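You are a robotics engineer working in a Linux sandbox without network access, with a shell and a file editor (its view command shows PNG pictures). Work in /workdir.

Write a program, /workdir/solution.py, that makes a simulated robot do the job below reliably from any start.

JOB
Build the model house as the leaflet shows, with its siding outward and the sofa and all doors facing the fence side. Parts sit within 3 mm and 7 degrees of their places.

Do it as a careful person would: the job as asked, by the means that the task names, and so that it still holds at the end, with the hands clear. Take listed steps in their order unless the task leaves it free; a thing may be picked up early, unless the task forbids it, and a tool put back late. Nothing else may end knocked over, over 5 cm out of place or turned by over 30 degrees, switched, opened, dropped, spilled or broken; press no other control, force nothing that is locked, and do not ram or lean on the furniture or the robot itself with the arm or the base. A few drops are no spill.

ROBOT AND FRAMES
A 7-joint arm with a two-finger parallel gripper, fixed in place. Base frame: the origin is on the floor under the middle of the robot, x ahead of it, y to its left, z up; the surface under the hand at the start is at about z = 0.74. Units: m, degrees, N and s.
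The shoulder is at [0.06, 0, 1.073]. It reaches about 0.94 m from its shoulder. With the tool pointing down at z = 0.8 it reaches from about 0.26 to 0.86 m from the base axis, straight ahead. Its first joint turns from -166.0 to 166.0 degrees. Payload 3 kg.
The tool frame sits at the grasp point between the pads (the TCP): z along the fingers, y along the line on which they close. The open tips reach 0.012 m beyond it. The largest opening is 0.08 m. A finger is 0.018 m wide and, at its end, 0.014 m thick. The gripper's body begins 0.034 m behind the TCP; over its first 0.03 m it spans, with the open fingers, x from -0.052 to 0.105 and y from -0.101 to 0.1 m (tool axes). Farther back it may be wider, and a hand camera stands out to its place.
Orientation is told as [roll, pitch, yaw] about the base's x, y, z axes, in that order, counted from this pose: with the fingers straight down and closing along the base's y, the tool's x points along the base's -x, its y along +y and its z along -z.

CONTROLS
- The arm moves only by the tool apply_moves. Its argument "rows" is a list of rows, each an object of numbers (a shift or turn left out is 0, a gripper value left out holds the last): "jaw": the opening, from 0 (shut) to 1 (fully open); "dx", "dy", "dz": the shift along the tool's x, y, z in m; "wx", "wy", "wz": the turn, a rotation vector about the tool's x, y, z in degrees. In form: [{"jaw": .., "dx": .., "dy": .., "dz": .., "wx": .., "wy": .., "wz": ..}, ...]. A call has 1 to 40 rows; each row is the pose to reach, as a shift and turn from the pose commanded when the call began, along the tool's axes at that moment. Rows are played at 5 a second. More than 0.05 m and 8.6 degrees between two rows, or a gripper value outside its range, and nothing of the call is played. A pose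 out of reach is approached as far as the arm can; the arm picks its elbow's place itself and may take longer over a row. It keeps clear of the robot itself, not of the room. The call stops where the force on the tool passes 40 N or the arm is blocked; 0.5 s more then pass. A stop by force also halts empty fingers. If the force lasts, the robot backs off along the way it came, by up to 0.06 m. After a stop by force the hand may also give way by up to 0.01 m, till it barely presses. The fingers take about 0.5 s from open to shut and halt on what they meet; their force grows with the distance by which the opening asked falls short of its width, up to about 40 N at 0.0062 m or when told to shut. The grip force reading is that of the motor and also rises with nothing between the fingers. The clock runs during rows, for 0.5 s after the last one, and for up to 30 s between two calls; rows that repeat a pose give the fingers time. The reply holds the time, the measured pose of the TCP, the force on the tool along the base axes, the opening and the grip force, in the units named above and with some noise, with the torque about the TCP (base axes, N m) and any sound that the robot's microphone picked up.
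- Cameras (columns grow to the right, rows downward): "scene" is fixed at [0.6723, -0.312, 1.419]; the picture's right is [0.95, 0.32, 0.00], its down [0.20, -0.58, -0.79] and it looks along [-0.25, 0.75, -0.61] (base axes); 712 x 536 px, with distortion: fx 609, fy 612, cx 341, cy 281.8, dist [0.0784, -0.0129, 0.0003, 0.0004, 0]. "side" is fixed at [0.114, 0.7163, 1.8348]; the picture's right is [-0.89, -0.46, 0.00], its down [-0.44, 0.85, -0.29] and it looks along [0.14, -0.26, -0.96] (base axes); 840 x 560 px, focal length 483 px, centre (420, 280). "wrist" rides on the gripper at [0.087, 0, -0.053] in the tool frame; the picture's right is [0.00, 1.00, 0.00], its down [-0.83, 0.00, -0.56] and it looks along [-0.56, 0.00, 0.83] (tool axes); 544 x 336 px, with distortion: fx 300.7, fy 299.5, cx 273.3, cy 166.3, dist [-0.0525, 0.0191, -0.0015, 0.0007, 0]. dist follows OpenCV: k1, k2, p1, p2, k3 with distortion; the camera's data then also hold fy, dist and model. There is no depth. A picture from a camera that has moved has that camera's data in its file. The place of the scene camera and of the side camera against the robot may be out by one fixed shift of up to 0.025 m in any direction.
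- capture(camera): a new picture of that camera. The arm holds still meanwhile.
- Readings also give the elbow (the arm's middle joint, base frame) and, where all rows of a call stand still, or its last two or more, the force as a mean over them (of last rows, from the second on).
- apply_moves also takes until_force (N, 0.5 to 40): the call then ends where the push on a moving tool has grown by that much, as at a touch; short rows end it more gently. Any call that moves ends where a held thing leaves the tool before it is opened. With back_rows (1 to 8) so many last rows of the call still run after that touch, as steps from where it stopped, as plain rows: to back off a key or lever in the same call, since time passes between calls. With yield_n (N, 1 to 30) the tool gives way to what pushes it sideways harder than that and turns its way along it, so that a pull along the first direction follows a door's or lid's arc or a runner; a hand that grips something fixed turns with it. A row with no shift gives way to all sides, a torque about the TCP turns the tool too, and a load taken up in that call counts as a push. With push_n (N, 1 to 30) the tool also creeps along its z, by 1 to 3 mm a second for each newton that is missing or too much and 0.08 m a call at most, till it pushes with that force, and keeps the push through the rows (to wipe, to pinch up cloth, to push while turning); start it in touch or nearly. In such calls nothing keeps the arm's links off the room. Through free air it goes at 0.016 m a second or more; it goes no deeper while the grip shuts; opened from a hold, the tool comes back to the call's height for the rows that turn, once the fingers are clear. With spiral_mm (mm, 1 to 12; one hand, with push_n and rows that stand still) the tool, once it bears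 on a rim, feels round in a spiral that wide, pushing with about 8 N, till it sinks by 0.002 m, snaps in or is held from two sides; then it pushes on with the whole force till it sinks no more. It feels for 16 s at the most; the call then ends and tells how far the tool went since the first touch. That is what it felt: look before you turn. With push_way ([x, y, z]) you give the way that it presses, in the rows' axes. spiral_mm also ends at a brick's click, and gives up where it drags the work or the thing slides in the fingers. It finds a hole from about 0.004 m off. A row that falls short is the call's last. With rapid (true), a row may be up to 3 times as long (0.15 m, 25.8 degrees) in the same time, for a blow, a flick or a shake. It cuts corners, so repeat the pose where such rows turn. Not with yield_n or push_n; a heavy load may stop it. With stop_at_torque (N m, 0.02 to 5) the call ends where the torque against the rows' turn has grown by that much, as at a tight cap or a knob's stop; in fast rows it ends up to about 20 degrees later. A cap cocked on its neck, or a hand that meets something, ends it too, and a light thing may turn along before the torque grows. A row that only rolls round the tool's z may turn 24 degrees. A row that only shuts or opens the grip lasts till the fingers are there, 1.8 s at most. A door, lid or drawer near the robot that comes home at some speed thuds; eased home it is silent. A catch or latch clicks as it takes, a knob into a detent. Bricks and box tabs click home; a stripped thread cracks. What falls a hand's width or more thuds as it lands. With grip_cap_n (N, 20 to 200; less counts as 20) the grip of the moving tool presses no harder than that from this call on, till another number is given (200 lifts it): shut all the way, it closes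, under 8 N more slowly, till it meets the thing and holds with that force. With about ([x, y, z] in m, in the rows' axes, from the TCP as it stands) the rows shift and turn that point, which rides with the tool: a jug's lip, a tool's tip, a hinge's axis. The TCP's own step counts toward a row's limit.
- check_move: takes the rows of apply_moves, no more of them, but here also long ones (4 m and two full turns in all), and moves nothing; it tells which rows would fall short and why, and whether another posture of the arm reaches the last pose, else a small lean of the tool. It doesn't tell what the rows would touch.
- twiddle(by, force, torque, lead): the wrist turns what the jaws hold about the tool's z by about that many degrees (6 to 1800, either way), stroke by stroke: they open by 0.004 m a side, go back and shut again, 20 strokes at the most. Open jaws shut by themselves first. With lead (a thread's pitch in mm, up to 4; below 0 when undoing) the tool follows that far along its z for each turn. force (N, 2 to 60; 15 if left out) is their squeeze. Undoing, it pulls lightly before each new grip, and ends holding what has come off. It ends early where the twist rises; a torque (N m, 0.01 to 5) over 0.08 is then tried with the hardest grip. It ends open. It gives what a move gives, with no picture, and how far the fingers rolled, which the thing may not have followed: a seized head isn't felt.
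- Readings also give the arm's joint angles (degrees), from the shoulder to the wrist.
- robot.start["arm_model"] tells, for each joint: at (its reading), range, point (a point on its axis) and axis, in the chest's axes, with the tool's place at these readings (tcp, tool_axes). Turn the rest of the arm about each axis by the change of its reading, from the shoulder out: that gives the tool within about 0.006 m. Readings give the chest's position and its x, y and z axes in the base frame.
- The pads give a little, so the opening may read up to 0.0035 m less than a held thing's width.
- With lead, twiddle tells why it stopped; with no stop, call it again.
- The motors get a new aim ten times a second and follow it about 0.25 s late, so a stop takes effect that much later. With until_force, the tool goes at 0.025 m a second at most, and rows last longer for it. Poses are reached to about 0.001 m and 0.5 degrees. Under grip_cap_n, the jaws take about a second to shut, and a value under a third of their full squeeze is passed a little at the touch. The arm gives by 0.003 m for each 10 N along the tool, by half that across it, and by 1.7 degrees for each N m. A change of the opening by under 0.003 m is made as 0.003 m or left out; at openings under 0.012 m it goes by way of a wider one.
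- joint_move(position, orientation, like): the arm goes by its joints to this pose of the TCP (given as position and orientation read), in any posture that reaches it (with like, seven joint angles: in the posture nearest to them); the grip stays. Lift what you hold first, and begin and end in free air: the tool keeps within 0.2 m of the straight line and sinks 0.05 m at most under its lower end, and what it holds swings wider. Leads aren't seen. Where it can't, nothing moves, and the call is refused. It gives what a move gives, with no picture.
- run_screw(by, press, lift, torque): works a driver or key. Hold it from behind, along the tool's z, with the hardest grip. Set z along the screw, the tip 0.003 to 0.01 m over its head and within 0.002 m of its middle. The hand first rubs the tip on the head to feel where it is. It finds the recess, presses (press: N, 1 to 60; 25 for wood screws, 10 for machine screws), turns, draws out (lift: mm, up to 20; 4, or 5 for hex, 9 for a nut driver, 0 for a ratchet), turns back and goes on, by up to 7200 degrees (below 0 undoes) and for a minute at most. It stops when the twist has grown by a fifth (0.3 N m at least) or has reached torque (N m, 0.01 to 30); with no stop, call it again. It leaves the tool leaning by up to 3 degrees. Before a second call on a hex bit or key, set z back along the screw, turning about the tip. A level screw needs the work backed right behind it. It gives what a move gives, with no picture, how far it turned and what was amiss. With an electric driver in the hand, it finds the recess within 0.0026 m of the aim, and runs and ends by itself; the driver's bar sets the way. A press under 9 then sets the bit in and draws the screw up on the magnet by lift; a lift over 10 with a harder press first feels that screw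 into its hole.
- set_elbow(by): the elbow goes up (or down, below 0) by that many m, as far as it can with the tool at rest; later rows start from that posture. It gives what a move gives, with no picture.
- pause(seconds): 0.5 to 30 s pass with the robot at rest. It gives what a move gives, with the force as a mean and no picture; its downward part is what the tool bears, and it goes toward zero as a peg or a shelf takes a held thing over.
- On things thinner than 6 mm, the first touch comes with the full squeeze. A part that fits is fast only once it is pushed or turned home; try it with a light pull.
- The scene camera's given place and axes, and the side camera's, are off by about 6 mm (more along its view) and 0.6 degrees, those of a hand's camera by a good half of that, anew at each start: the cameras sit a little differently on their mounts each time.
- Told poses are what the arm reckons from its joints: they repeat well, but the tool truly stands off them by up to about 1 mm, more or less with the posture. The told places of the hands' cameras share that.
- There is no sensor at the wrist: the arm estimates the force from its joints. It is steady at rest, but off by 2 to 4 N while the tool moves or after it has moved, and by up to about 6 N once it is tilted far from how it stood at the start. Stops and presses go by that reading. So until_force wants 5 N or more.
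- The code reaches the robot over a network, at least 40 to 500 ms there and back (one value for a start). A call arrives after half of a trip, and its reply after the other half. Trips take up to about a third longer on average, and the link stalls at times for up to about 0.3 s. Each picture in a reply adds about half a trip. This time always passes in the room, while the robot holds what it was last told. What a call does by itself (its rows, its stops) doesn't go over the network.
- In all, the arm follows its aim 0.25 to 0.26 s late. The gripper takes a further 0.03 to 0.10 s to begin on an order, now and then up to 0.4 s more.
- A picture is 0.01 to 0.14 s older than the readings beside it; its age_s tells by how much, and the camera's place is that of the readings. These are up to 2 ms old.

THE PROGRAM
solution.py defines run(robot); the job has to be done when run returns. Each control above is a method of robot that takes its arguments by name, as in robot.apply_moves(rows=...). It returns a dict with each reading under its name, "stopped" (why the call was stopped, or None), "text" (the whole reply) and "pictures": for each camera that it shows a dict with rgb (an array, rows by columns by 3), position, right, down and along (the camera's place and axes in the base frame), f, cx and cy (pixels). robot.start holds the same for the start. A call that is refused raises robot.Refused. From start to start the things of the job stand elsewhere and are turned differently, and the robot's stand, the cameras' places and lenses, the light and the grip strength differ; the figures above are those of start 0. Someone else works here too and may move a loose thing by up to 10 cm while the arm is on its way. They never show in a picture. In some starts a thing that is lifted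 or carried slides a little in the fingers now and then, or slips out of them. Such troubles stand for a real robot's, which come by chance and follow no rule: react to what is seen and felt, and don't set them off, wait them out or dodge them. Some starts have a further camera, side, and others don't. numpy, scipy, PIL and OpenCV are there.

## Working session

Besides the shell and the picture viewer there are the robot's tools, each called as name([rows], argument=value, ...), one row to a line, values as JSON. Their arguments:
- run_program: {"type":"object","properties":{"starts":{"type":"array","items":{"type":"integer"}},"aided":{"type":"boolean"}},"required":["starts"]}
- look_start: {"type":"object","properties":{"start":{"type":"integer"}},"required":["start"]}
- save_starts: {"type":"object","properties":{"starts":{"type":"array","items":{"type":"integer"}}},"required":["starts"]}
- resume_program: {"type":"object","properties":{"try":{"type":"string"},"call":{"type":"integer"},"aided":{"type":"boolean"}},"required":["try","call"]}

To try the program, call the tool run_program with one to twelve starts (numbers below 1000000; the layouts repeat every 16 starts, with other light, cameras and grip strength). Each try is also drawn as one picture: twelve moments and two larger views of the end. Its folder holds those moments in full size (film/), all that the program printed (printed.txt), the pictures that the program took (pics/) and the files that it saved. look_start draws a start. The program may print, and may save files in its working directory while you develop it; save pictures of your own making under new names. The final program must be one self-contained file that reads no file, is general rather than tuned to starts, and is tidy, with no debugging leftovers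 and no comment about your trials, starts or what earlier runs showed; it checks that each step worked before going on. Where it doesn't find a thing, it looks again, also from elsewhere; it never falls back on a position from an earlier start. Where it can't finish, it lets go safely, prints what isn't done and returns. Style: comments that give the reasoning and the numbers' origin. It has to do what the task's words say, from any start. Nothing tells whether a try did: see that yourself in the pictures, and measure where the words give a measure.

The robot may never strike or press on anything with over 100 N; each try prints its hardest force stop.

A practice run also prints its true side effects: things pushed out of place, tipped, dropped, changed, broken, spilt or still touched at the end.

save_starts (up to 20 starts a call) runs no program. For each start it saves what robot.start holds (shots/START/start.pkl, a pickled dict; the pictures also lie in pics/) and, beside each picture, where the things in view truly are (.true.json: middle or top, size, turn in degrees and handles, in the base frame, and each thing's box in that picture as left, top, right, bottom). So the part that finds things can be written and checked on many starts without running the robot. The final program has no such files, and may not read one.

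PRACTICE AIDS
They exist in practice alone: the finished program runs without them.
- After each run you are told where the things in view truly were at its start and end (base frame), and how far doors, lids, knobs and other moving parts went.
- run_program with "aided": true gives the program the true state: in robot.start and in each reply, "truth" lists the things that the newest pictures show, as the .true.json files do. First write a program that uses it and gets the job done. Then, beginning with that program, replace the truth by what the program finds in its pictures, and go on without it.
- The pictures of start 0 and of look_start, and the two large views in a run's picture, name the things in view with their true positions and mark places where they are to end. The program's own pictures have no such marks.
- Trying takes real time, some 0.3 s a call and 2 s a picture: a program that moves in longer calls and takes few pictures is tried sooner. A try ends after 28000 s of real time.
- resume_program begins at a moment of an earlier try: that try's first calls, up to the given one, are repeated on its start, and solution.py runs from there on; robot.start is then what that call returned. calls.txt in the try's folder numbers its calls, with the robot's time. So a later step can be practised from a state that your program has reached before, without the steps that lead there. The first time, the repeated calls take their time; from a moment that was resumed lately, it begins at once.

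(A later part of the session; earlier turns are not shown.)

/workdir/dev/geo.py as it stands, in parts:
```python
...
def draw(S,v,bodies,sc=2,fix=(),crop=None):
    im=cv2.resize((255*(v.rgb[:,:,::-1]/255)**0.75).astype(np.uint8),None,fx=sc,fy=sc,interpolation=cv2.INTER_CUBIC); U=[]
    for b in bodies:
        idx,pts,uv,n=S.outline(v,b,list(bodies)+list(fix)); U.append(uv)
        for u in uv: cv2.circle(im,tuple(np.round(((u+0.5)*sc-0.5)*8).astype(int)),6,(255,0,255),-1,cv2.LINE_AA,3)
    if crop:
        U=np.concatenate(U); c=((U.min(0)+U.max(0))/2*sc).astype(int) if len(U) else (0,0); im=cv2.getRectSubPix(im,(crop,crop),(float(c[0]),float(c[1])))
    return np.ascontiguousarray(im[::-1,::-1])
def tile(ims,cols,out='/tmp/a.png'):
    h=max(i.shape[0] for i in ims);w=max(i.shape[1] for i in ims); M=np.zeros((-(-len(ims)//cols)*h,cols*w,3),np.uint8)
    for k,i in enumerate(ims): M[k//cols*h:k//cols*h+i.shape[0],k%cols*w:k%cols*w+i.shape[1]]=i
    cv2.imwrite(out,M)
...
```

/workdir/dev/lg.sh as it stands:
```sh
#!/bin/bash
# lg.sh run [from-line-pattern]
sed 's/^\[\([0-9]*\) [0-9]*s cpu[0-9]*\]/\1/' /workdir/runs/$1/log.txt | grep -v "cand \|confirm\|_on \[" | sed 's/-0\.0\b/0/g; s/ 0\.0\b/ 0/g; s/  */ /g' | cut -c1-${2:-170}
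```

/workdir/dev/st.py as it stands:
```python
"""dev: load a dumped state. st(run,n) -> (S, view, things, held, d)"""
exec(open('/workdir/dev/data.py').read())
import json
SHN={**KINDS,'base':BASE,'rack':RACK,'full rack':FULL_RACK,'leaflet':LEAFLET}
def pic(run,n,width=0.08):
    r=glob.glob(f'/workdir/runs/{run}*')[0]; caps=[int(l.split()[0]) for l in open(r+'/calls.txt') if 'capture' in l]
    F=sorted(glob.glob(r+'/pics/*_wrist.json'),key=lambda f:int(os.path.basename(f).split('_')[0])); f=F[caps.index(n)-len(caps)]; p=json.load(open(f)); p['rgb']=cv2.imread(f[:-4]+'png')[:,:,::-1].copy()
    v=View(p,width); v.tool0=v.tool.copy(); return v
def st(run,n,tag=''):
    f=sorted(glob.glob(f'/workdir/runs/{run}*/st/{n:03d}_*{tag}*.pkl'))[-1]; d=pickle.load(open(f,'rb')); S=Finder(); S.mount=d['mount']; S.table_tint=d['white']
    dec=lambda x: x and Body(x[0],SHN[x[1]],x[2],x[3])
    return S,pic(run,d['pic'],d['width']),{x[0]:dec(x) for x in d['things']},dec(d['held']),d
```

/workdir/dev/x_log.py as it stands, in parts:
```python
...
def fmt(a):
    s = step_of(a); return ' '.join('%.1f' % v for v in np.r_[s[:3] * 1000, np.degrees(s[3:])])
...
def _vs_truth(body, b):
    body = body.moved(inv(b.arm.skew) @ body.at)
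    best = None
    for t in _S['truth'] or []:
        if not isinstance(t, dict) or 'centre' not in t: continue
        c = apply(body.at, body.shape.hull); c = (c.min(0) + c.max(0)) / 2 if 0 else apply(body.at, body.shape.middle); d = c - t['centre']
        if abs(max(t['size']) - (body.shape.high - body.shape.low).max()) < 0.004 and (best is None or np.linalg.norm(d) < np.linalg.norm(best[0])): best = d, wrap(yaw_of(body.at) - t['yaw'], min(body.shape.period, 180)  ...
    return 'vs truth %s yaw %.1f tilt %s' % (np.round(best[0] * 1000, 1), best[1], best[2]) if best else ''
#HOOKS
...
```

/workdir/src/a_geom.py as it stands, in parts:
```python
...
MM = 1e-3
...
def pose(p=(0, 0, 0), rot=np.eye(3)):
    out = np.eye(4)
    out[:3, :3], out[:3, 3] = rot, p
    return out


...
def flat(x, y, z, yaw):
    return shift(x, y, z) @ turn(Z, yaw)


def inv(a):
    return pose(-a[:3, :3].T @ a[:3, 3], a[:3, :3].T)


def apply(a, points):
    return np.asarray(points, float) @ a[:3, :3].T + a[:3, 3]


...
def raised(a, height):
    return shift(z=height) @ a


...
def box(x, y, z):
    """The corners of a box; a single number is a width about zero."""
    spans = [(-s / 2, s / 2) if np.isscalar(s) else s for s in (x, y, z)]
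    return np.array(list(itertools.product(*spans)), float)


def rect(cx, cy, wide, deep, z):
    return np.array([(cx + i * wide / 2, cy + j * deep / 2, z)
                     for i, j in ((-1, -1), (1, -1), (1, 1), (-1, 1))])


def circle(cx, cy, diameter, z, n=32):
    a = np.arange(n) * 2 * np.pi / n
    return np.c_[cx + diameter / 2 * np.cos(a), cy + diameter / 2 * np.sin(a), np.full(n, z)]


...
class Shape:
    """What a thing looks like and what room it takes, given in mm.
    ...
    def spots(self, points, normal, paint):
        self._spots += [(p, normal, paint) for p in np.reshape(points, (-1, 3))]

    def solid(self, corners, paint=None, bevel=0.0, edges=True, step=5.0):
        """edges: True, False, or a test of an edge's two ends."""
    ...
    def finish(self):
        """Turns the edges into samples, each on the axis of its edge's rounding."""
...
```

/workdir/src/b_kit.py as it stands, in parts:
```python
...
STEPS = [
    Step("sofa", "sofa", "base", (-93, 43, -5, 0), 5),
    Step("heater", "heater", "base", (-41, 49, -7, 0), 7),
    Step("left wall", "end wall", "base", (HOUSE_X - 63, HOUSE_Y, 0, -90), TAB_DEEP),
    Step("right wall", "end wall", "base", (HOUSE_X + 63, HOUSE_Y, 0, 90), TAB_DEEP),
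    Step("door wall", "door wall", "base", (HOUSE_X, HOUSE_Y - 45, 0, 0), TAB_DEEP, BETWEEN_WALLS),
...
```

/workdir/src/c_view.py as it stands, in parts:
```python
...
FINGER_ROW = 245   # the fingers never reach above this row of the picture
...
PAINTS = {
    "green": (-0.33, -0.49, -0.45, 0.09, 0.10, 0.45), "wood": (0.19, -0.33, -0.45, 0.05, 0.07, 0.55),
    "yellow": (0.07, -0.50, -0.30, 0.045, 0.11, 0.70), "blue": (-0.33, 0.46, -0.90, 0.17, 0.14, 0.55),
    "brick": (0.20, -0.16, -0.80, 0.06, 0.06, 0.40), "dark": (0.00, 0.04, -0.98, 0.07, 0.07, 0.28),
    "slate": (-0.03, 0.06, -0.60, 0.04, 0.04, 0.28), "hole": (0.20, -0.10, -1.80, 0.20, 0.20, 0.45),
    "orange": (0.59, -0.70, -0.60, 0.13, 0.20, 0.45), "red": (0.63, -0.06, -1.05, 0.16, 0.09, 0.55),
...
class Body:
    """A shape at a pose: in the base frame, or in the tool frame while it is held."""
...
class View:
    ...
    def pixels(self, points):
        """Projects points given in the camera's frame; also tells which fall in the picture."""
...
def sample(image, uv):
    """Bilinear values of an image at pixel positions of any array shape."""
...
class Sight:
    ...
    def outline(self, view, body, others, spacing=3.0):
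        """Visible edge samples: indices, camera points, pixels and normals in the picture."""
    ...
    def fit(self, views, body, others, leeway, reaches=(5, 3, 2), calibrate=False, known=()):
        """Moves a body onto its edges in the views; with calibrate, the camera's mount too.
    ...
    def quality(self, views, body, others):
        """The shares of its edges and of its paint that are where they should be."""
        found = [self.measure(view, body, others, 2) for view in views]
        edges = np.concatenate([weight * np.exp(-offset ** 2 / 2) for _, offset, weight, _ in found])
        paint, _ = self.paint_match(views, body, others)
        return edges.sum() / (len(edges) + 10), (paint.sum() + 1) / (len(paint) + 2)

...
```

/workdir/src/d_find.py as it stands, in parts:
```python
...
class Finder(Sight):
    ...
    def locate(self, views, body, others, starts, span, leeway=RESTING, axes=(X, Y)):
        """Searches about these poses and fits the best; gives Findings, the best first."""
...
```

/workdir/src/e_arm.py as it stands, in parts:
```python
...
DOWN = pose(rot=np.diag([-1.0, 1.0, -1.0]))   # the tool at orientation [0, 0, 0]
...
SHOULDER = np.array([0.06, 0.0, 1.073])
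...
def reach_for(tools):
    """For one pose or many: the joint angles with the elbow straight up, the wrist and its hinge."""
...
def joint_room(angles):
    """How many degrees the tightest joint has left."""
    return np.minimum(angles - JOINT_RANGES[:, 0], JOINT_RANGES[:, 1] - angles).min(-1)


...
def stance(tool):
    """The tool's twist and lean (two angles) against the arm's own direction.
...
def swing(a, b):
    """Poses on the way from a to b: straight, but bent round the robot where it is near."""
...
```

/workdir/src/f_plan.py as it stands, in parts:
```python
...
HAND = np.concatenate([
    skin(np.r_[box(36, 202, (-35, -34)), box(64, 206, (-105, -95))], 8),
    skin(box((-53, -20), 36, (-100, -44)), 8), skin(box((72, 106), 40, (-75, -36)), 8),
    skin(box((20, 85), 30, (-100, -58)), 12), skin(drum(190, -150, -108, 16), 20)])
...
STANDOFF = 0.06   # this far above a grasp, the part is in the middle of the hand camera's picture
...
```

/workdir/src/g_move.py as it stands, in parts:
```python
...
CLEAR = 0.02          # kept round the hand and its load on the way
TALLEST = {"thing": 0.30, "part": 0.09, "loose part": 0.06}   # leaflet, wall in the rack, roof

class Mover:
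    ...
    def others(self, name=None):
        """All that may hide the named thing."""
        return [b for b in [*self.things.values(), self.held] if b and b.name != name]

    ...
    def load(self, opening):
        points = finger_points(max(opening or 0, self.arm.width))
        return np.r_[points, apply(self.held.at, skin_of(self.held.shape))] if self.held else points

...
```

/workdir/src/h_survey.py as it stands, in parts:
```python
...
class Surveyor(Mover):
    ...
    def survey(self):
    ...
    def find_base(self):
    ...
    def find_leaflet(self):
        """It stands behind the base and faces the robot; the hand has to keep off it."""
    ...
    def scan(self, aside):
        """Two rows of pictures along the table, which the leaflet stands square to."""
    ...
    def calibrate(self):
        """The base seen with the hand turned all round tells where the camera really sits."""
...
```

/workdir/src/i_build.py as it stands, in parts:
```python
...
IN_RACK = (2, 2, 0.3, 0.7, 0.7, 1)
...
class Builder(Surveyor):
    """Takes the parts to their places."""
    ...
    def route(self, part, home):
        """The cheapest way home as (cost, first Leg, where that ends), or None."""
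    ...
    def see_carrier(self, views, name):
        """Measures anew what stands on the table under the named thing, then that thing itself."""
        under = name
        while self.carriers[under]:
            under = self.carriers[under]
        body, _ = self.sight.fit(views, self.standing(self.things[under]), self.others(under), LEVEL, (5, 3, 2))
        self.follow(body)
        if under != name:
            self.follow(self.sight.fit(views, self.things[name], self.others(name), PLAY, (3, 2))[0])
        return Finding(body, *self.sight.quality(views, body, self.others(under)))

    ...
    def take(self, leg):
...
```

```bash
cd /workdir; cat > dev/replay.py <<'E'
"""dev: offline survey from a run's recorded pictures"""
exec(open('/workdir/dev/st.py').read())
for _m in sorted(glob.glob('/workdir/src/[g-z]_*.py')): exec(compile(open(_m).read(),_m,'exec'),globals())
def all_views(run):
    r=glob.glob(f'/workdir/runs/{run}*')[0]; return [pic(run,int(l.split()[0])) for l in open(r+'/calls.txt') if 'capture' in l]
class Fake:
    class Refused(Exception): pass
    def __init__(s,run):
        k=int(run.split('start')[1])%16; s.start=pickle.load(open(f'/workdir/shots/{k}/start.pkl','rb')); s.start.setdefault('stopped',None)
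def offline(run,n=None,tag=''):
    """a Builder in the dumped state n of a run"""
    b=Builder(Fake(run))
    if n is not None:
        f=sorted(glob.glob(f'/workdir/runs/{run}*/st/{n:03d}_*{tag}*.pkl'))[0]; d=pickle.load(open(f,'rb')); dec=lambda x: x and Body(x[0],SHN[x[1]],x[2],x[3])
        b.things={x[0]:dec(x) for x in d['things']}; b.carriers=d['carriers']; b.held=dec(d['held']); b.sight.mount=d['mount']; b.sight.table_tint=d['white']
        b.table=d['table']; b.built={'base':'base','rack':'rack',**d['built']}; b.arm.aim=d['aim']; b.arm.at=d['at']; b.arm.width=d['width']; b.arm.skew=d['skew']; b.unknown=TALLEST['loose part']; b.views=[]; b.d=d
        b.outline=Shape().solid(d['outline']/MM,edges=False).finish()
    return b
def replay(run):
    b=Builder(Fake(run)); V=all_views(run); b.V=V
    b.look_at=lambda *a: V.pop(0) if V else None
    return b
def mosaic(b,views,frame,xr=(-0.8,0.8),yr=(-0.75,0.4),res=0.003):
    xs,ys=np.meshgrid(np.arange(*xr,res),np.arange(yr[1],yr[0],-res)); P=apply(frame,np.c_[xs.ravel(),ys.ravel(),0*xs.ravel()]); P[:,2]=b.table
    out=np.zeros((len(P),3)); best=np.full(len(P),9.)
    for v in views:
        q=apply(inv(v.tool@b.sight.mount),P); uv,ok=v.pixels(q); ok&=uv[:,1]<FINGER_ROW; dist=np.linalg.norm(q,axis=1); ok&=dist<best
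        out[ok]=sample(v.rgb,uv[ok]); best[ok]=dist[ok]
    im=np.ascontiguousarray((255*(out.reshape(xs.shape+(3,))[:,:,::-1]/255)**0.75).astype(np.uint8))
    px=lambda p:(np.c_[(apply(inv(frame),p)[:,0]-xr[0])/res,(yr[1]-apply(inv(frame),p)[:,1])/res]).astype(np.int32)
    return im,px
E
cat > /tmp/v.py <<'E'
exec(open('/workdir/dev/replay.py').read())
ims=[]
for run in ['017_start5','017_start0','017_start1','017_start2','017_start3','017_start6','017_start7','017_start9']:
    b=replay(run); b.views=[]; b.outline=None
    if run[-1]=='5':
        b.find_base(); b.find_leaflet(); b.scan(0); b.calibrate(); V=b.views
    else:
        n=int(os.path.basename(glob.glob(f'/workdir/runs/{run}/st/*survey.pkl')[0])[:3]); b=offline(run,n,'survey'); V=all_views(run)[:13]
    fr=b.things['leaflet'].at
    im,px=mosaic(b,V,fr,(-0.85,0.95),(-0.75,0.45),0.004)
    o=b.outline.corners[0]; cv2.polylines(im,[cv2.convexHull(px(o))],True,(0,0,255))
    cv2.polylines(im,[px(apply(fr,rect(0,0.09,0.424,0.18,0)))],True,(255,0,255)); cv2.circle(im,tuple(px(np.array([SHOULDER]))[0]),5,(0,255,255))
    cv2.putText(im,run[4:],(5,20),0,0.6,(255,255,255)); ims.append(im)
tile(ims,3)
E
python /tmp/v.py
```

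```text
(no output)
```

View /tmp/a.png

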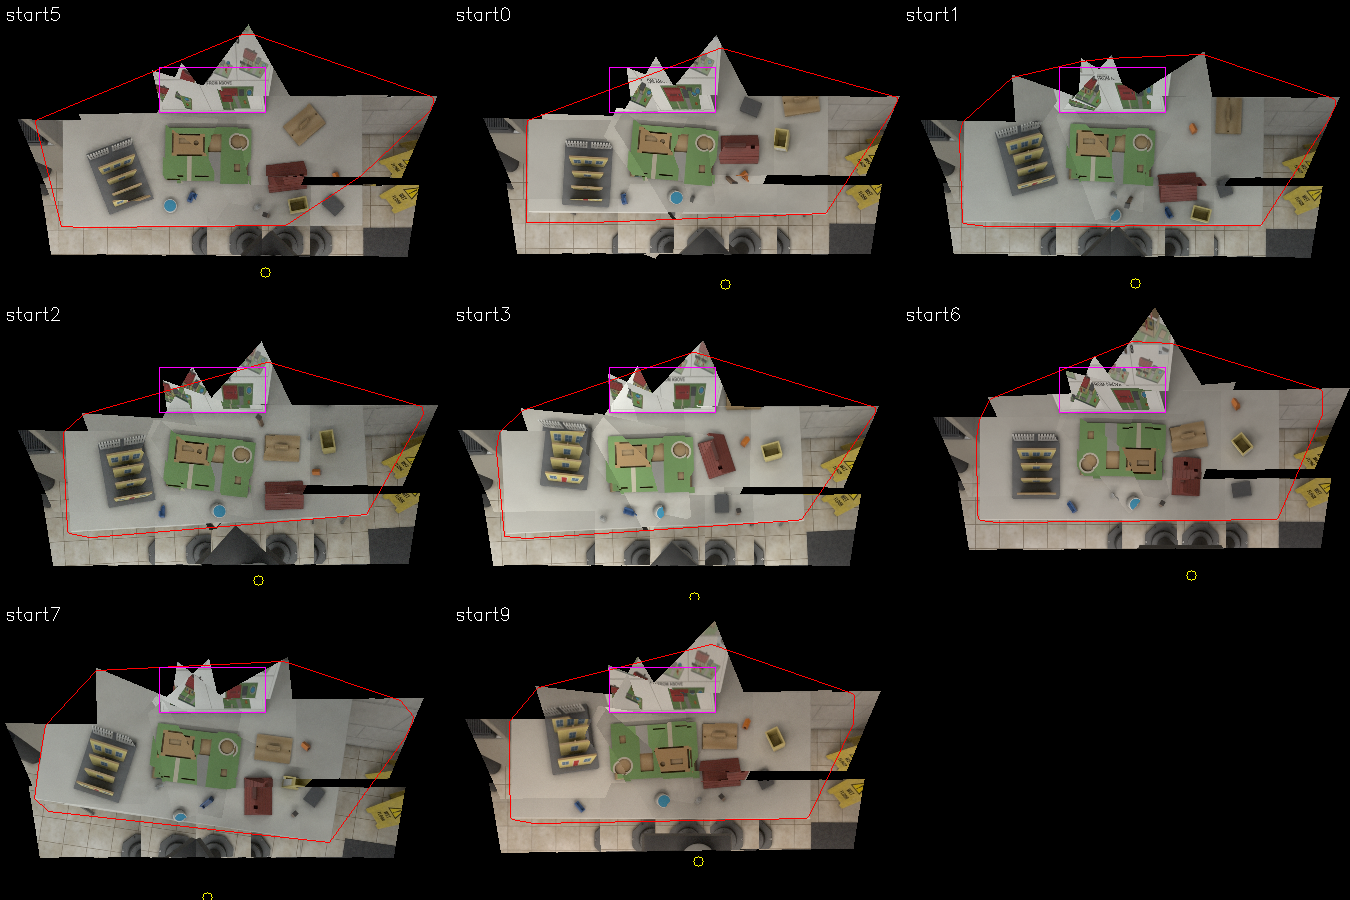

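```bash
cd /workdir; for s in 2 7 9; do echo "-- $s"; sh dev/lg.sh 017_start$s 190 | grep -v "see_carrier\|push10 ok\|push5 ok" | sed 's/ yaw.*tilt/ t/; s/vs truth/vt/' | tail -7; n=$(grep DROPPED runs/017_start$s/log.txt | sed 's/\[\([0-9]*\) .*/\1/'); awk -v n=$n '$1>=n-5 && $1<=n' runs/017_start$s/calls.log | cut -c1-130; done; grep -h "SLID" runs/01[4-7]*/log.txt | cut -c1-200
```

```text
-- 2
194 PLACED house roof e0.72 p0.80 0.2 0.2 0.8 -0.6 0.5 -0.9 vt [ 1.9 -0.4 -0.2] t 0
194 TAKE pool c1.9 w50 at [ 5. 0. 20.] lean 0/0 j7 -5/-60
196 see_part e0.80 p0.89 -0.2 0.4 -0.3 0.2 -0.1 2.6 vt [-0.1 0.5 -1. ] t 0
200 taken w 48.3 off -0.1 0 -0.4 0 -0.1 0
201 call apply_moves {} stopped: stopped in row 10: the held thing left the tool; the commanded pose is now the measured one [] F [1.5, -1.0, 2.4] w 0 j [21.3, 24.3, 25.6, 134.2, -24.3, 25.6
201 DROPPED pool [0.39 0.385 0.8 ]
207 END
197 apply_moves {} 1 [0.1596, 0.321, 0.8044] [0.3, -0.1, 80.0] [0.5, 0.5, 2.0] 0.0643 [35.5, 6.8, 31.2, 165.8, -21.3, 8.9, 7.6] No
198 apply_moves {'until_force': 10} 12 [0.1599, 0.3202, 0.7587] [0.3, -0.1, 80.0] [0.9, -0.9, 1.8] 0.0643 [56.7, 18.2, 4.8, 160.7,
199 apply_moves {} 1 [0.1594, 0.3202, 0.7588] [0.0, -0.1, 79.9] [-0.9, -0.1, -0.1] 0.0483 [58.1, 18.1, 3.7, 160.7, -45.7, 1.6, 27.
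200 apply_moves {} 5 [0.1595, 0.3202, 0.8035] [0.0, -0.1, 79.8] [-0.3, 0.0, 1.7] 0.0483 [37.0, 7.0, 29.4, 165.7, -22.8, 8.8, 9.1] 
201 apply_moves {} 10 [0.3888, 0.388, 0.8098] [0.0, 0.0, 110.4] [1.5, -1.0, 2.4] 0.0 [21.3, 24.3, 25.6, 134.2, -24.3, 25.6, -43.4]
-- 7
164 push5 STOP at-end [-0.2 -0.2 3. ] F [ 0.8 -1.4 3.4]
167 PLACED garage roof e0.79 p0.73 0 -0.4 0.2 -0.2 0.1 0.2 vt [-1. 0.9 -0.8] t 0
167 TAKE house roof c0.5 w12 at [-8. 0. 54.] lean 0/0 j7 -26/-71
169 see_part e0.70 p0.85 0.1 0.3 1.3 0 0.1 -0.2 vt [-0.3 -0.5 0.8] t 0
173 call apply_moves {} stopped: stopped in row 5: the held thing left the tool; the commanded pose is now the measured one [] F [0.7, -0.7, -0.6] w 0 j [47.8, 12.2, -19.1, 144.9, 10.3, 23.9
173 DROPPED house roof [0.466 0.204 0.814]
179 END
168 apply_moves {} 13 [0.4693, 0.2111, 0.8539] [-0.1, 0.0, 53.7] [-0.3, 0.3, 0.9] 0.0258 [49.6, 10.0, -21.1, 145.0, 8.1, 25.8, -32
170 apply_moves {} 1 [0.4699, 0.2108, 0.8388] [0.3, 0.0, 53.6] [0.5, -0.2, 2.3] 0.0258 [48.5, 12.5, -19.7, 144.7, 11.0, 24.0, -34.
171 apply_moves {'until_force': 10} 11 [0.4688, 0.2108, 0.7946] [0.2, 0.0, 53.6] [-1.4, -0.1, 3.0] 0.0258 [44.9, 19.9, -14.7, 143.
172 apply_moves {} 1 [0.4689, 0.2108, 0.7945] [0.2, 0.0, 53.6] [-1.4, -0.1, 3.1] 0.0119 [45.0, 19.9, -14.8, 143.5, 17.0, 17.9, -38
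173 apply_moves {} 5 [0.4691, 0.2102, 0.84] [0.2, 0.0, 53.5] [0.7, -0.7, -0.6] 0.0 [47.8, 12.2, -19.1, 144.9, 10.3, 23.9, -33.8] s
-- 9
74 see_held e0.64 p0.52 0.1 0 0 0 0.1 0 | slid e0.47 p0.54 11.2 0 -3.5 -0.1 -16.6 -0.1 vt [ 0.9 -0.3 0.2] t 0
77 push5 STOP at-end [0.1 0. 3.4] F [-0.6 -1.1 1. ]
80 PLACED wall 2 e0.72 p0.49 0.2 -0.4 0.3 -0.1 -0.5 -0.1 vt [ 0.4 -0.3 -1. ] t 0
80 TAKE wall 3 c0.2 w6 at [ 0. 0. 57.] lean 0/0 j7 -51/18
86 call apply_moves {} stopped: stopped in row 5: the held thing left the tool; the commanded pose is now the measured one [] F [0.2, -0.6, 0.4] w 0 j [31.2, 40.9, 19.3, 93.3, -17.3, 48.7, -
86 DROPPED wall 3 [0.526 0.508 0.833]
92 END
81 apply_moves {} 14 [0.5263, 0.5083, 0.8749] [0.0, 0.0, 98.0] [-0.8, 0.6, 0.1] 0.02 [30.6, 39.6, 19.9, 93.2, -16.4, 50.1, -41.1] 
83 apply_moves {} 1 [0.5259, 0.5085, 0.8598] [-0.1, -0.1, 98.1] [1.1, -0.8, 0.4] 0.02 [30.9, 41.0, 19.5, 93.2, -16.9, 48.6, -40.8]
84 apply_moves {'until_force': 10} 12 [0.526, 0.5086, 0.8147] [-0.3, 0.3, 98.1] [0.1, 0.2, 1.1] 0.02 [32.2, 45.5, 17.9, 92.4, -18.
85 apply_moves {} 1 [0.5264, 0.5078, 0.8151] [-0.4, 0.3, 98.1] [1.3, -1.3, 1.8] 0.0055 [32.2, 45.5, 17.9, 92.5, -18.8, 44.9, -39.7
86 apply_moves {} 5 [0.5259, 0.5079, 0.8598] [-0.3, 0.3, 98.1] [0.2, -0.6, 0.4] 0.0 [31.2, 40.9, 19.3, 93.3, -17.3, 48.7, -40.5] s
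[40 101s cpu31]   see_held e0.64 p0.48 0.2 0.0 0.1 -0.0 0.0 0.0 | slid e0.64 p0.48 0.3 -0.0 -0.0 -0.0 0.0 0.0 SLID vs truth [ 0.9  1.  -0.2] yaw 0.5 tilt 0
[44 106s cpu32]   see_held e0.59 p0.52 0.1 -0.0 -0.0 -0.0 0.0 0.0 | slid e0.65 p0.51 -0.9 -0.0 1.0 -0.0 11.0 -0.0 SLID vs truth [ 1.2  1.  -0.2] yaw 0.6 tilt 0
[48 112s cpu32]   see_held e0.59 p0.56 0.1 0.0 -0.0 -0.0 0.0 0.0 | slid e0.71 p0.55 -0.5 0.0 0.5 0.0 11.4 -0.0 SLID vs truth [1.2 1.6 0. ] yaw 0.5 tilt 0
[50 116s cpu32]   see_held e0.58 p0.51 -0.1 -0.0 -0.2 -0.0 0.1 -0.0 | slid e0.62 p0.58 1.4 0.0 -3.2 -0.0 -12.0 0.0 SLID vs truth [ 1.3  0.9 -0.1] yaw 0.4 tilt 1
[61 132s cpu34]   see_held e0.62 p0.49 -0.5 -0.1 0.1 -0.0 -0.3 -0.0 | slid e0.64 p0.49 1.4 -0.0 -1.1 0.1 -1.1 0.0 SLID vs truth [ 0.7  1.5 -0.8] yaw -0.0 tilt 0
[75 157s cpu37]   see_held e0.84 p0.70 -0.1 -0.0 -0.1 -0.1 0.1 0.1 | slid e0.86 p0.70 -0.7 -0.0 0.4 -0.1 0.7 0.1 SLID vs truth [ 0.2  1.3 -0.4] yaw -0.3 tilt 0
[89 182s cpu38]   see_held e0.75 p0.71 -0.3 -0.1 -0.1 -0.1 0.5 0.1 | slid e0.75 p0.72 -1.2 -0.0 -3.4 -0.1 -4.1 0.0 SLID vs truth [ 0.8  0.6 -0.2] yaw 0.2 tilt 0
[103 207s cpu40]   see_held e0.75 p0.57 -0.1 -0.0 0.0 -0.1 0.1 -0.0 | slid e0.78 p0.55 -0.7 -0.0 0.4 -0.1 0.9 -0.1 SLID vs truth [ 0.7  0.9 -0.8] yaw 0.4 tilt 4
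[118 240s cpu42]   see_held e0.80 p0.75 0.3 -0.0 -0.0 -0.0 0.1 -0.1 | slid e0.84 p0.75 -0.8 -0.2 2.4 -0.2 0.7 -0.1 SLID vs truth [ 0.5  1.3 -0.4] yaw 0.5 tilt 4
[133 274s cpu44]   see_held e0.66 p0.61 -0.1 0.1 -0.4 0.2 -0.3 -0.1 | slid e0.65 p0.61 0.0 0.0 -0.6 0.1 -0.6 -0.0 SLID vs truth [0.3 2.  0.6] yaw 0.4 tilt 0
[147 298s cpu46]   see_held e0.70 p0.85 -0.3 0.0 -0.1 0.1 0.6 -0.1 | slid e0.70 p0.85 -0.3 0.0 -0.1 0.1 0.6 -0.1 SLID vs truth [0.2 1.  0.4] yaw 0.4 tilt 0
[161 325s cpu47]   see_held e0.50 p0.67 -0.3 -0.0 0.0 -0.1 0.0 0.1 | slid e0.35 p0.70 -0.8 -0.0 2.0 -0.0 5.1 0.0 SLID vs truth [ 0.4  1.5 -0.6] yaw 0.5 tilt 0
[176 353s cpu49]   see_held e0.80 p0.83 0.3 0.0 -1.2 -0.0 -0.3 0.0 | slid e0.83 p0.83 0.3 0.0 -1.4 -0.0 -0.2 0.0 SLID vs truth [0.7 1.8 1.5] yaw 0.3 tilt 0
[180 362s cpu50]   see_held e0.81 p0.84 0.1 0.0 -0.2 -0.1 -0.0 -0.0 | slid e0.81 p0.84 0.1 0.0 -0.3 -0.1 -0.0 -0.0 SLID vs truth [0.8 1.1 2. ] yaw 0.2 tilt 0
[185 373s cpu51]   see_held e0.84 p0.84 0.0 0.0 -0.0 -0.0 -0.0 -0.0 | slid e0.84 p0.84 0.0 0.0 -0.0 -0.0 -0.0 -0.0 SLID vs truth [0.8 1.7 1.9] yaw -0.3 tilt 0
[190 385s cpu52]   see_held e0.83 p0.84 -0.0 0.0 -0.0 0.0 0.0 -0.0 | slid e0.83 p0.84 -0.0 0.0 -0.0 0.0 0.0 -0.0 SLID vs truth [0.5 1.8 1.8] yaw -0.3 tilt 0
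[195 396s cpu53]   see_held e0.83 p0.84 0.0 0.0 0.0 -0.0 -0.1 0.0 | slid e0.83 p0.84 0.0 0.0 0.0 -0.0 -0.2 0.0 SLID vs truth [0.2 1.8 1.8] yaw 0.2 tilt 0
[200 407s cpu54]   see_held e0.81 p0.84 -0.0 0.0 0.0 0.0 -0.1 -0.0 | slid e0.81 p0.84 -0.0 0.0 0.0 0.0 -0.1 -0.0 SLID vs truth [-0.   1.3  1.8] yaw -0.3 tilt 0
[205 419s cpu55]   see_held e0.82 p0.84 0.0 0.0 -0.0 0.0 -0.0 -0.0 | slid e0.82 p0.84 0.0 0.0 -0.0 0.0 -0.0 -0.0 SLID vs truth [0.7 1.4 1.8] yaw 0.3 tilt 0
[42 101s cpu37]   see_held e0.72 p0.49 -0.2 -0.0 -0.3 -0.0 -0.1 0.0 | slid e0.75 p0.52 -3.9 -0.0 2.4 -0.0 8.5 0.0 SLID vs truth [1.8 0.2 0.1] yaw -0.0 tilt 0
[46 106s cpu37]   see_held e0.74 p0.58 0.1 -0.0 -0.1 0.0 -0.1 0.0 | slid e0.74 p0.54 -5.0 -0.0 2.4 0.0 0.3 -0.0 SLID vs truth [ 1.5  0.1 -0.2] yaw -0.0 tilt 0
[50 111s cpu38]   see_held e0.73 p0.56 0.1 0.0 -0.1 0.0 -0.1 0.0 | slid e0.73 p0.54 -5.1 -0.0 2.4 -0.0 0.4 0.0 SLID vs truth [ 1.   0.6 -0.1] yaw 0.4 tilt 1
[52 118s cpu38]   see_held e0.74 p0.50 0.2 -0.0 -0.2 -0.0 0.0 0.0 | slid e0.72 p0.50 -2.9 -0.0 2.4 -0.0 3.1 0.0 SLID vs truth [1.2 0.5 0.1] yaw -0.3 tilt 0
[63 138s cpu40]   see_held e0.68 p0.57 -0.2 -0.1 -0.5 0.0 -0.2 -0.0 | slid e0.53 p0.67 -9.5 0.0 4.7 -0.1 12.0 0.0 SLID vs truth [ 1.4  1.  -1.1] yaw -0.0 tilt 0
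[77 162s cpu42]   see_held e0.86 p0.70 0.2 -0.0 0.0 -0.0 0.4 -0.0 | slid e0.86 p0.70 -0.2 -0.0 0.7 -0.0 0.7 -0.0 SLID vs truth [ 0.8  0.6 -0.3] yaw 0.2 tilt 0
[91 186s cpu43]   see_held e0.68 p0.69 0.5 -0.0 0.2 -0.1 0.3 0.0 | slid e0.68 p0.73 -0.8 -0.1 3.7 -0.1 2.3 0.0 SLID vs truth [1.1 0.  0.1] yaw -0.4 tilt 0
[171 374s cpu52]   see_held e0.41 p0.68 -0.4 0.0 0.8 0.0 -0.0 -0.2 | slid e0.72 p0.70 0.8 -0.1 2.5 -0.1 -1.5 -0.1 SLID vs truth [0.4 0.2 2.4] yaw 0.5 tilt 1
[244 551s cpu100]   see_held e0.45 p0.57 1.4 0.0 -0.2 0.0 -1.6 -0.3 | slid e0.79 p0.72 2.3 -0.1 1.8 0.4 1.0 0.3 SLID vs truth [-1.1  0.5  0.3] yaw 0.9 tilt 1
[188 419s cpu60]   see_held e0.59 p0.69 0.5 0.1 -0.5 0.0 -0.5 0.0 | slid e0.77 p0.72 -0.2 0.3 1.5 1.0 -0.4 0.2 SLID vs truth [ 1.1 -0.4 -1.6] yaw 0.0 tilt 0
[111 232s cpu44]   see_held e0.54 p0.65 1.0 0.0 0.2 0.1 -0.1 0.0 | slid e0.75 p0.69 1.0 -0.0 4.6 0.0 -1.2 -0.0 SLID vs truth [-1.1  0.5 -0.5] yaw -0.4 tilt 4
```

```bash
cd /workdir; cat > /tmp/v.py <<'E'
exec(open('/workdir/dev/replay.py').read())
b=offline('017_start6',251,'do'); S=b.sight
v=pic('017_start6',253,0.0185); f=b.things['fence 1']
part,_=S.fit([v],f,b.others('fence 1'),IN_RACK,(6,4,2)); print(S.quality([v],part,b.others('fence 1')),S.quality([v],f,b.others('fence 1')),fmt(inv(f.at)@part.at))
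ims=[draw(S,v,[f,b.things['rack']],1.5)]
S,v,T,h,d=st('017_start6',262,'part'); ims.append(draw(S,v,[T['fence 1']],1.5))
tile(ims,2)
b=offline('017_start3',266,'placed'); step=STEPS[-1]
c,leg,place=b.route(b.things['fence 1'],step.place)
t=raised(leg.start.at@leg.take.like@leg.grasp.tool,STANDOFF); print(stance(b.arm.aim),stance(t),reach_for(t)[0],reach_for(b.arm.aim)[0])
for lv in (0,0.03,0.06,0.1):
    p=swing(raised(b.arm.aim,lv),raised(t,lv)); print(lv,joint_room(reach_for(np.array(p))[0]).round(0))
print(reach_for(np.array(p))[0].round(0))
E
python /tmp/v.py; awk '$1>=251 && $1<=256' runs/017_start6/calls.log | cut -c1-150; awk '$1>=262 && $1<=268' runs/017_start3/calls.log | cut -c1-350
```

```text
(np.float64(0.46220672048544376), np.float32(0.498476)) (np.float64(0.1615140666285121), np.float32(0.53330135)) [-1.1, 1.59, 0.06, -0.02, 0.15, -1.74]
[128.456 -31.274 -24.806] [221.625  19.914 -22.437] [ 85.84   38.077   0.    104.516  53.67   23.965  90.984] [ 91.791  41.835   0.     97.315 -66.234  34.823 -70.704]
0 [57. 58. 58. 53. 48. 45. 27. -1. -8. 12. 28.]
0.03 [ 59.  60.  59.  54.  50.  47.  27.   1. -10.   8.  25.]
0.06 [ 60.  61.  61.  56.  53.  50.  26.   3. -13.   5.  21.]
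0.1 [ 60.  62.  63.  59.  56.  47.  26.   5. -15.   1.  17.]
[[  93.   31.    0.  100.  -58.   39.  -81.]
 [  91.   30.    0.  102.  -52.   34.  -94.]
 [  90.   29.    0.  104.  -45.   30. -109.]
 [  88.   29.    0.  105.  -37.   26. -125.]
 [  88.   28.    0.  107.  -27.   23. -142.]
 [  87.   28.    0.  109.  -15.   21. -162.]
 [  87.   27.    0.  109.   -2.   20. -183.]
 [  87.   27.    0.  110.   12.   21. -204.]
 [  87.   27.    0.  109.   25.   23. -224.]
 [  86.   27.    0.  108.   35.   26.  118.]
 [  85.   27.    0.  107.   43.   30.  102.]]
252 apply_moves {} 14 [0.5928, 0.6349, 0.8441] [-0.1, -20.2, 91.7] [2.2, 2.3, 0.7] 0.0179 [38.5, 64.0, 16.3, 57.9, 0.2, 45.1, -47.8] None
254 apply_moves {} 8 [0.5227, 0.5846, 0.9916] [-0.1, -1.8, 51.7] [2.1, 0.2, 0.4] 0.08 [49.3, 39.5, 3.4, 72.8, -2.4, 66.0, 1.1] None
256 apply_moves {} 8 [0.5507, 0.4712, 0.8913] [-0.3, -5.8, 92.3] [2.0, 2.0, 1.5] 0.08 [35.0, 33.3, 9.1, 100.1, -1.0, 42.9, -49.1] None
262 apply_moves {'until_force': 5} 5 [0.0812, 0.7175, 0.7938] [0.2, 39.9, -143.1] [1.2, 3.0, -2.3] 0.0751 [88.8, 47.4, 3.4, 94.2, -72.8, 35.5, -65.2] None
263 apply_moves {'until_force': 5} 14 [0.0812, 0.7175, 0.7813] [0.0, 39.9, -143.3] [-0.3, 2.8, 0.8] 0.0751 [89.0, 49.0, 2.9, 93.3, -73.8, 35.0, -63.9] None
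264 apply_moves {} 1 [0.0811, 0.7168, 0.7798] [0.0, 39.9, -143.3] [-0.2, 2.8, -1.1] 0.08 [89.1, 49.1, 2.9, 93.3, -73.9, 34.9, -63.7] None
265 apply_moves {} 5 [0.082, 0.7172, 0.8394] [0.1, 39.9, -143.2] [1.1, 3.3, -1.4] 0.08 [87.4, 41.9, 5.2, 97.1, -70.3, 37.1, -68.9] None
267 apply_moves {} 10 [0.078, 0.5696, 1.1397] [-0.2, -0.2, -143.1] [-0.1, 0.9, -1.3] 0.08 [62.9, 1.7, 25.6, 106.4, -0.5, 72.0, -128.4] None
268 joint_move {'position': [0.09737377397855039, 0.5670625437145249, 1.139275576279738], 'orientation': [0.0, 0.0, -52.14565914425381], 'like': [86.22922192295418, 1.3007843690164789, 0.0, 106.78278156845039, 0.0, 71.91643406253313, -221.62511893279202]} 0 [0.0975, 0.5669, 1.1396] [0.0, 0.1, -52.3] [-0.8, 1.8, -1.4] 0.08 [9.8, 45.3, 100.0, 103.7, 
```

View /tmp/a.png

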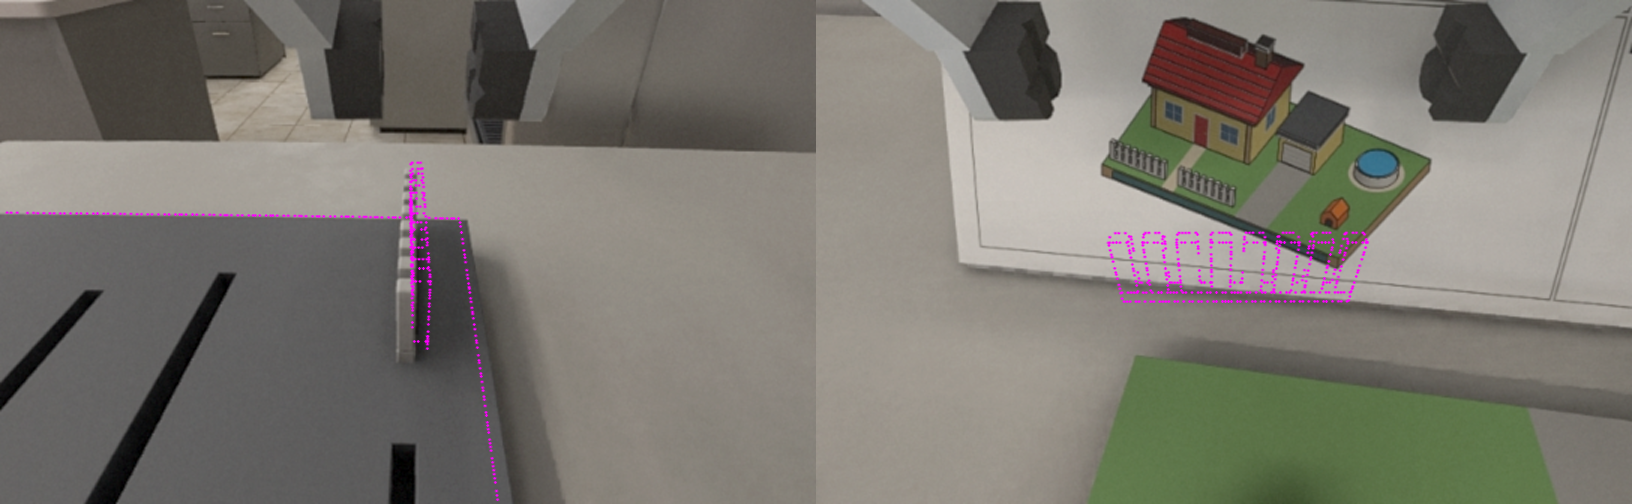

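```bash
cd /workdir
cat runs/01[67]*/log.txt | grep "TAKE\|taken" | sed 's/^[^]]*\] *//' | awk '/TAKE/{n=$2; if($3!~/^c/) n=n" "; for(i=1;i<=NF;i++) if($i~/^w[0-9]/) w=$i; name=$2 (($3~/^[a-bd-z]/)?$3:"")} /taken/{a[name" "w]=a[name" "w]" "$3} END{for(k in a) print k":"a[k]}' | sort | cut -c1-200
cat > /tmp/v.py <<'E'
exec(open('/workdir/dev/replay.py').read())
ims=[]
for run in ['017_start0','017_start7']:
    n=int(os.path.basename(glob.glob(f'/workdir/runs/{run}/st/*survey.pkl')[0])[:3]); b=offline(run,n,'survey'); V=all_views(run)[:13]
    for k in (2,4,6,7): ims.append(draw(b.sight,V[k],[b.things['base']],0.7))
tile(ims,4)
E
python /tmp/v.py
```

```text
atticfloor w12: 11.5 11.5
atticfloor w50: 49.6 49.3 49.8 49.6
chimney w17: 16.3 13.8 16.1 16.1 16.3
doghouse w28: 28.1 28.1 28.1 28.1 28.0
fence w4: 5.0 5.0 5.0 5.0 5.0 4.5
fence w76: 75.3 75.5 75.6 75.1 75.4
garage w66: 65.3 65.3 65.3 66.0 65.9 65.5
garageroof w72: 71.1 71.1 71.1 71.1 71.4 71.3
heater w18: 17.7 17.5 17.7 17.7 17.8 17.7 17.7
houseroof w12: 11.8 11.7 11.8 11.9 11.8 11.8
pool w50: 48.6 48.1 48.3 48.3 48.3 48.5
sofa w44: 43.8 43.7 43.9 43.9 44.0 44.1 43.9
wall w6: 6.0 6.0 6.0 6.0 6.0 6.0 6.0 6.0 6.1 5.4 6.1 6.1 6.0 6.0 5.6 6.0 6.1 6.1 6.1 6.1 6.1 6.1 6.1 5.5 6.0
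```

View /tmp/a.png

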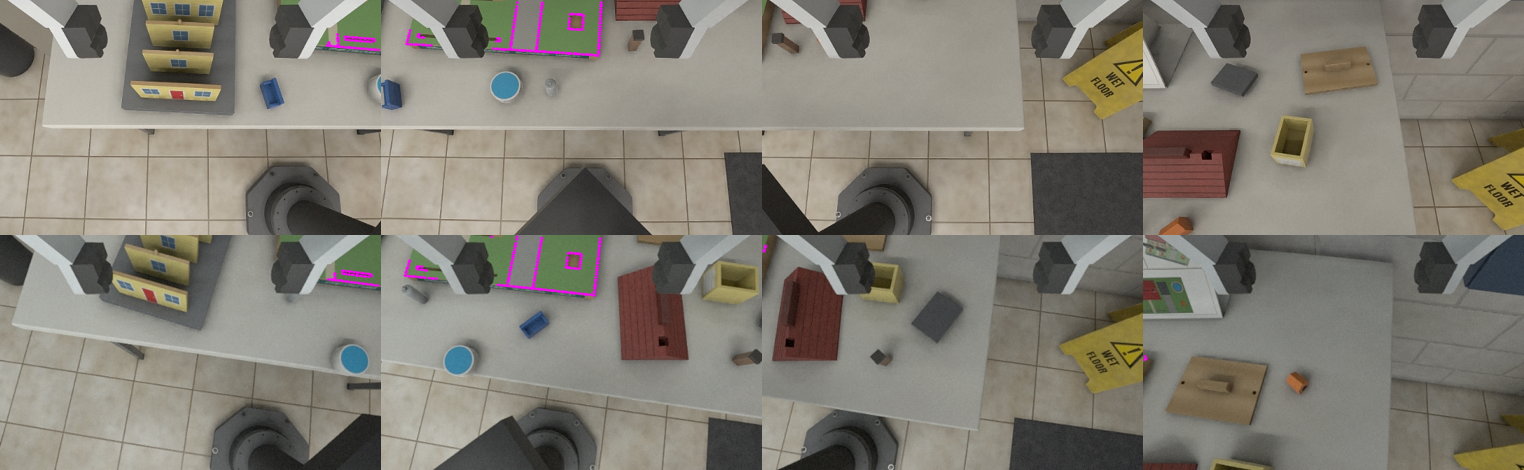

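```bash
cd /workdir; cat > /tmp/v.py <<'E'
exec(open('/workdir/dev/replay.py').read())
PAINTS['table']=(0,0,0,0.04,0.04,0.4)
s=Shape().solid(box(1200,700,(-25,0)),edges=lambda a,b:min(a[2],b[2])>-1,bevel=2)
s.spots([(x,-330,0) for x in range(-550,551,100)]+[(x,y,0) for x in (-580,580) for y in range(-300,100,100)],Z,'table'); TT=s.finish()
ims=[]
for run in ['017_start5','017_start0','017_start1','017_start2','017_start3','017_start6','017_start7','017_start9','014_start10','014_start4']:
    b=replay(run); b.views=[]; b.outline=None
    if run[-1]=='5':
        b.find_base(); b.find_leaflet(); b.scan(0); b.calibrate(); V=b.views
    else:
        n=int(os.path.basename(glob.glob(f'/workdir/runs/{run}/st/*survey.pkl')[0])[:3]); b=offline(run,n,'survey'); V=all_views(run)[:13]
    t0=time.time(); fr=b.things['leaflet'].at; oth=[b.things['base'],b.things['leaflet']]
    st0=[fr@flat(0.04,-0.11,0,a) for a in np.arange(-15,15.1,1.5)]
    F=b.sight.locate(V[2:10],Body('table',TT,st0[0]),oth,st0,0.16,(10,10,1,0.1,0.1,1))
    print(run,[(round(f.edges,2),round(float(f.paint),2)) for f in F],fmt(inv(fr)@F[0].body.at),'base',fmt(inv(F[0].body.at)@b.things['base'].at)[:2],'%.1fs'%(time.time()-t0))
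    if run[-1]=='5': print('hit',apply(inv(F[0].body.at),[(0.5485,-0.6307,1.0168),(0.5351,-0.6218,0.9081)]),[apply(inv(F[0].body.at)@pose(p,Rotation.from_euler('xyz',o,degrees=True).as_matrix())@DOWN,HAND)[:,1].max() for p,o in (((0.5485,-0.6307,1.0168),(-0.5,-22.3,-0.7)),((0.5351,-0.6218,0.9081),(0.4,-19.6,-1.4)))])
    fr=F[0].body.at
    im,px=mosaic(b,V,fr,(-0.7,0.7),(-0.45,0.45),0.004)
    cv2.polylines(im,[px(apply(fr,rect(0,0,1.2,0.7,0)))],True,(0,0,255)); cv2.putText(im,run[4:],(5,20),0,0.6,(255,255,255)); ims.append(im)
tile(ims,4)
E
python /tmp/v.py
```

```text
017_start5 [(np.float64(0.83), 0.9), (np.float64(0.25), 0.9), (np.float64(0.14), 0.88)] [-4.72, -102.05, -3.42, 0.06, 0.11, 0.25] base [-19.22, -64.57] 4.5s
hit [[0.314 0.253 0.277]
 [0.316 0.238 0.169]] [np.float64(0.32562205039317643), np.float64(0.31165567618002454)]
017_start0 [(np.float64(0.76), 0.93), (np.float64(0.25), 0.89), (np.float64(0.1), 0.85)] [58.07, -53.63, 0.63, -0.04, 0.18, -0.4] base [-18.19, -110.08] 3.4s
017_start1 [(np.float64(0.27), 0.89), (np.float64(0.08), 0.91), (np.float64(0.11), 0.82)] [-1.2, -104.75, 1.36, 0.14, -0.07, -0.82] base [-7.02, -64.06] 4.5s
017_start2 [(np.float64(0.67), 0.9), (np.float64(0.14), 0.91), (np.float64(0.11), 0.83)] [4.38, -95.47, -2.08, 0.01, 0.11, 3.12] base [-25.06, -109.11] 3.6s
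017_start3 [(np.float64(0.74), 0.93), (np.float64(0.26), 0.93), (np.float64(0.08), 0.94)] [-49.43, -109.76, -3.05, 0.09, 0.08, 2.49] base [-5.78, -97.41] 3.2s
017_start6 [(np.float64(0.81), 0.94), (np.float64(0.25), 0.94), (np.float64(0.09), 0.87)] [63.84, -78.69, -3.89, 0.05, 0.07, -0.11] base [-29.91, -69.64] 3.7s
017_start7 [(np.float64(0.56), 0.92), (np.float64(0.18), 0.93), (np.float64(0.24), 0.85)] [-72.16, -84.04, 0.65, 0.05, -0.11, -8.53] base [16.0, -92.54] 3.4s
017_start9 [(np.float64(0.46), 0.92), (np.float64(0.19), 0.92), (np.float64(0.06), 0.88)] [-13.54, -74.0, 0.51, -0.09, 0.12, -0.73] base [-21.12, -79.4] 3.2s
014_start10 [(np.float64(0.76), 0.94), (np.float64(0.12), 0.94), (np.float64(0.12), 0.94)] [117.85, -103.97, -4.55, 0.11, 0.08, -1.73] base [-30.13, -95.19] 3.1s
014_start4 [(np.float64(0.7), 0.94), (np.float64(0.7), 0.94), (np.float64(0.19), 0.94)] [-2.91, -86.67, -2.71, 0.09, 0.08, -1.31] base [-30.33, -74.51] 3.2s
```

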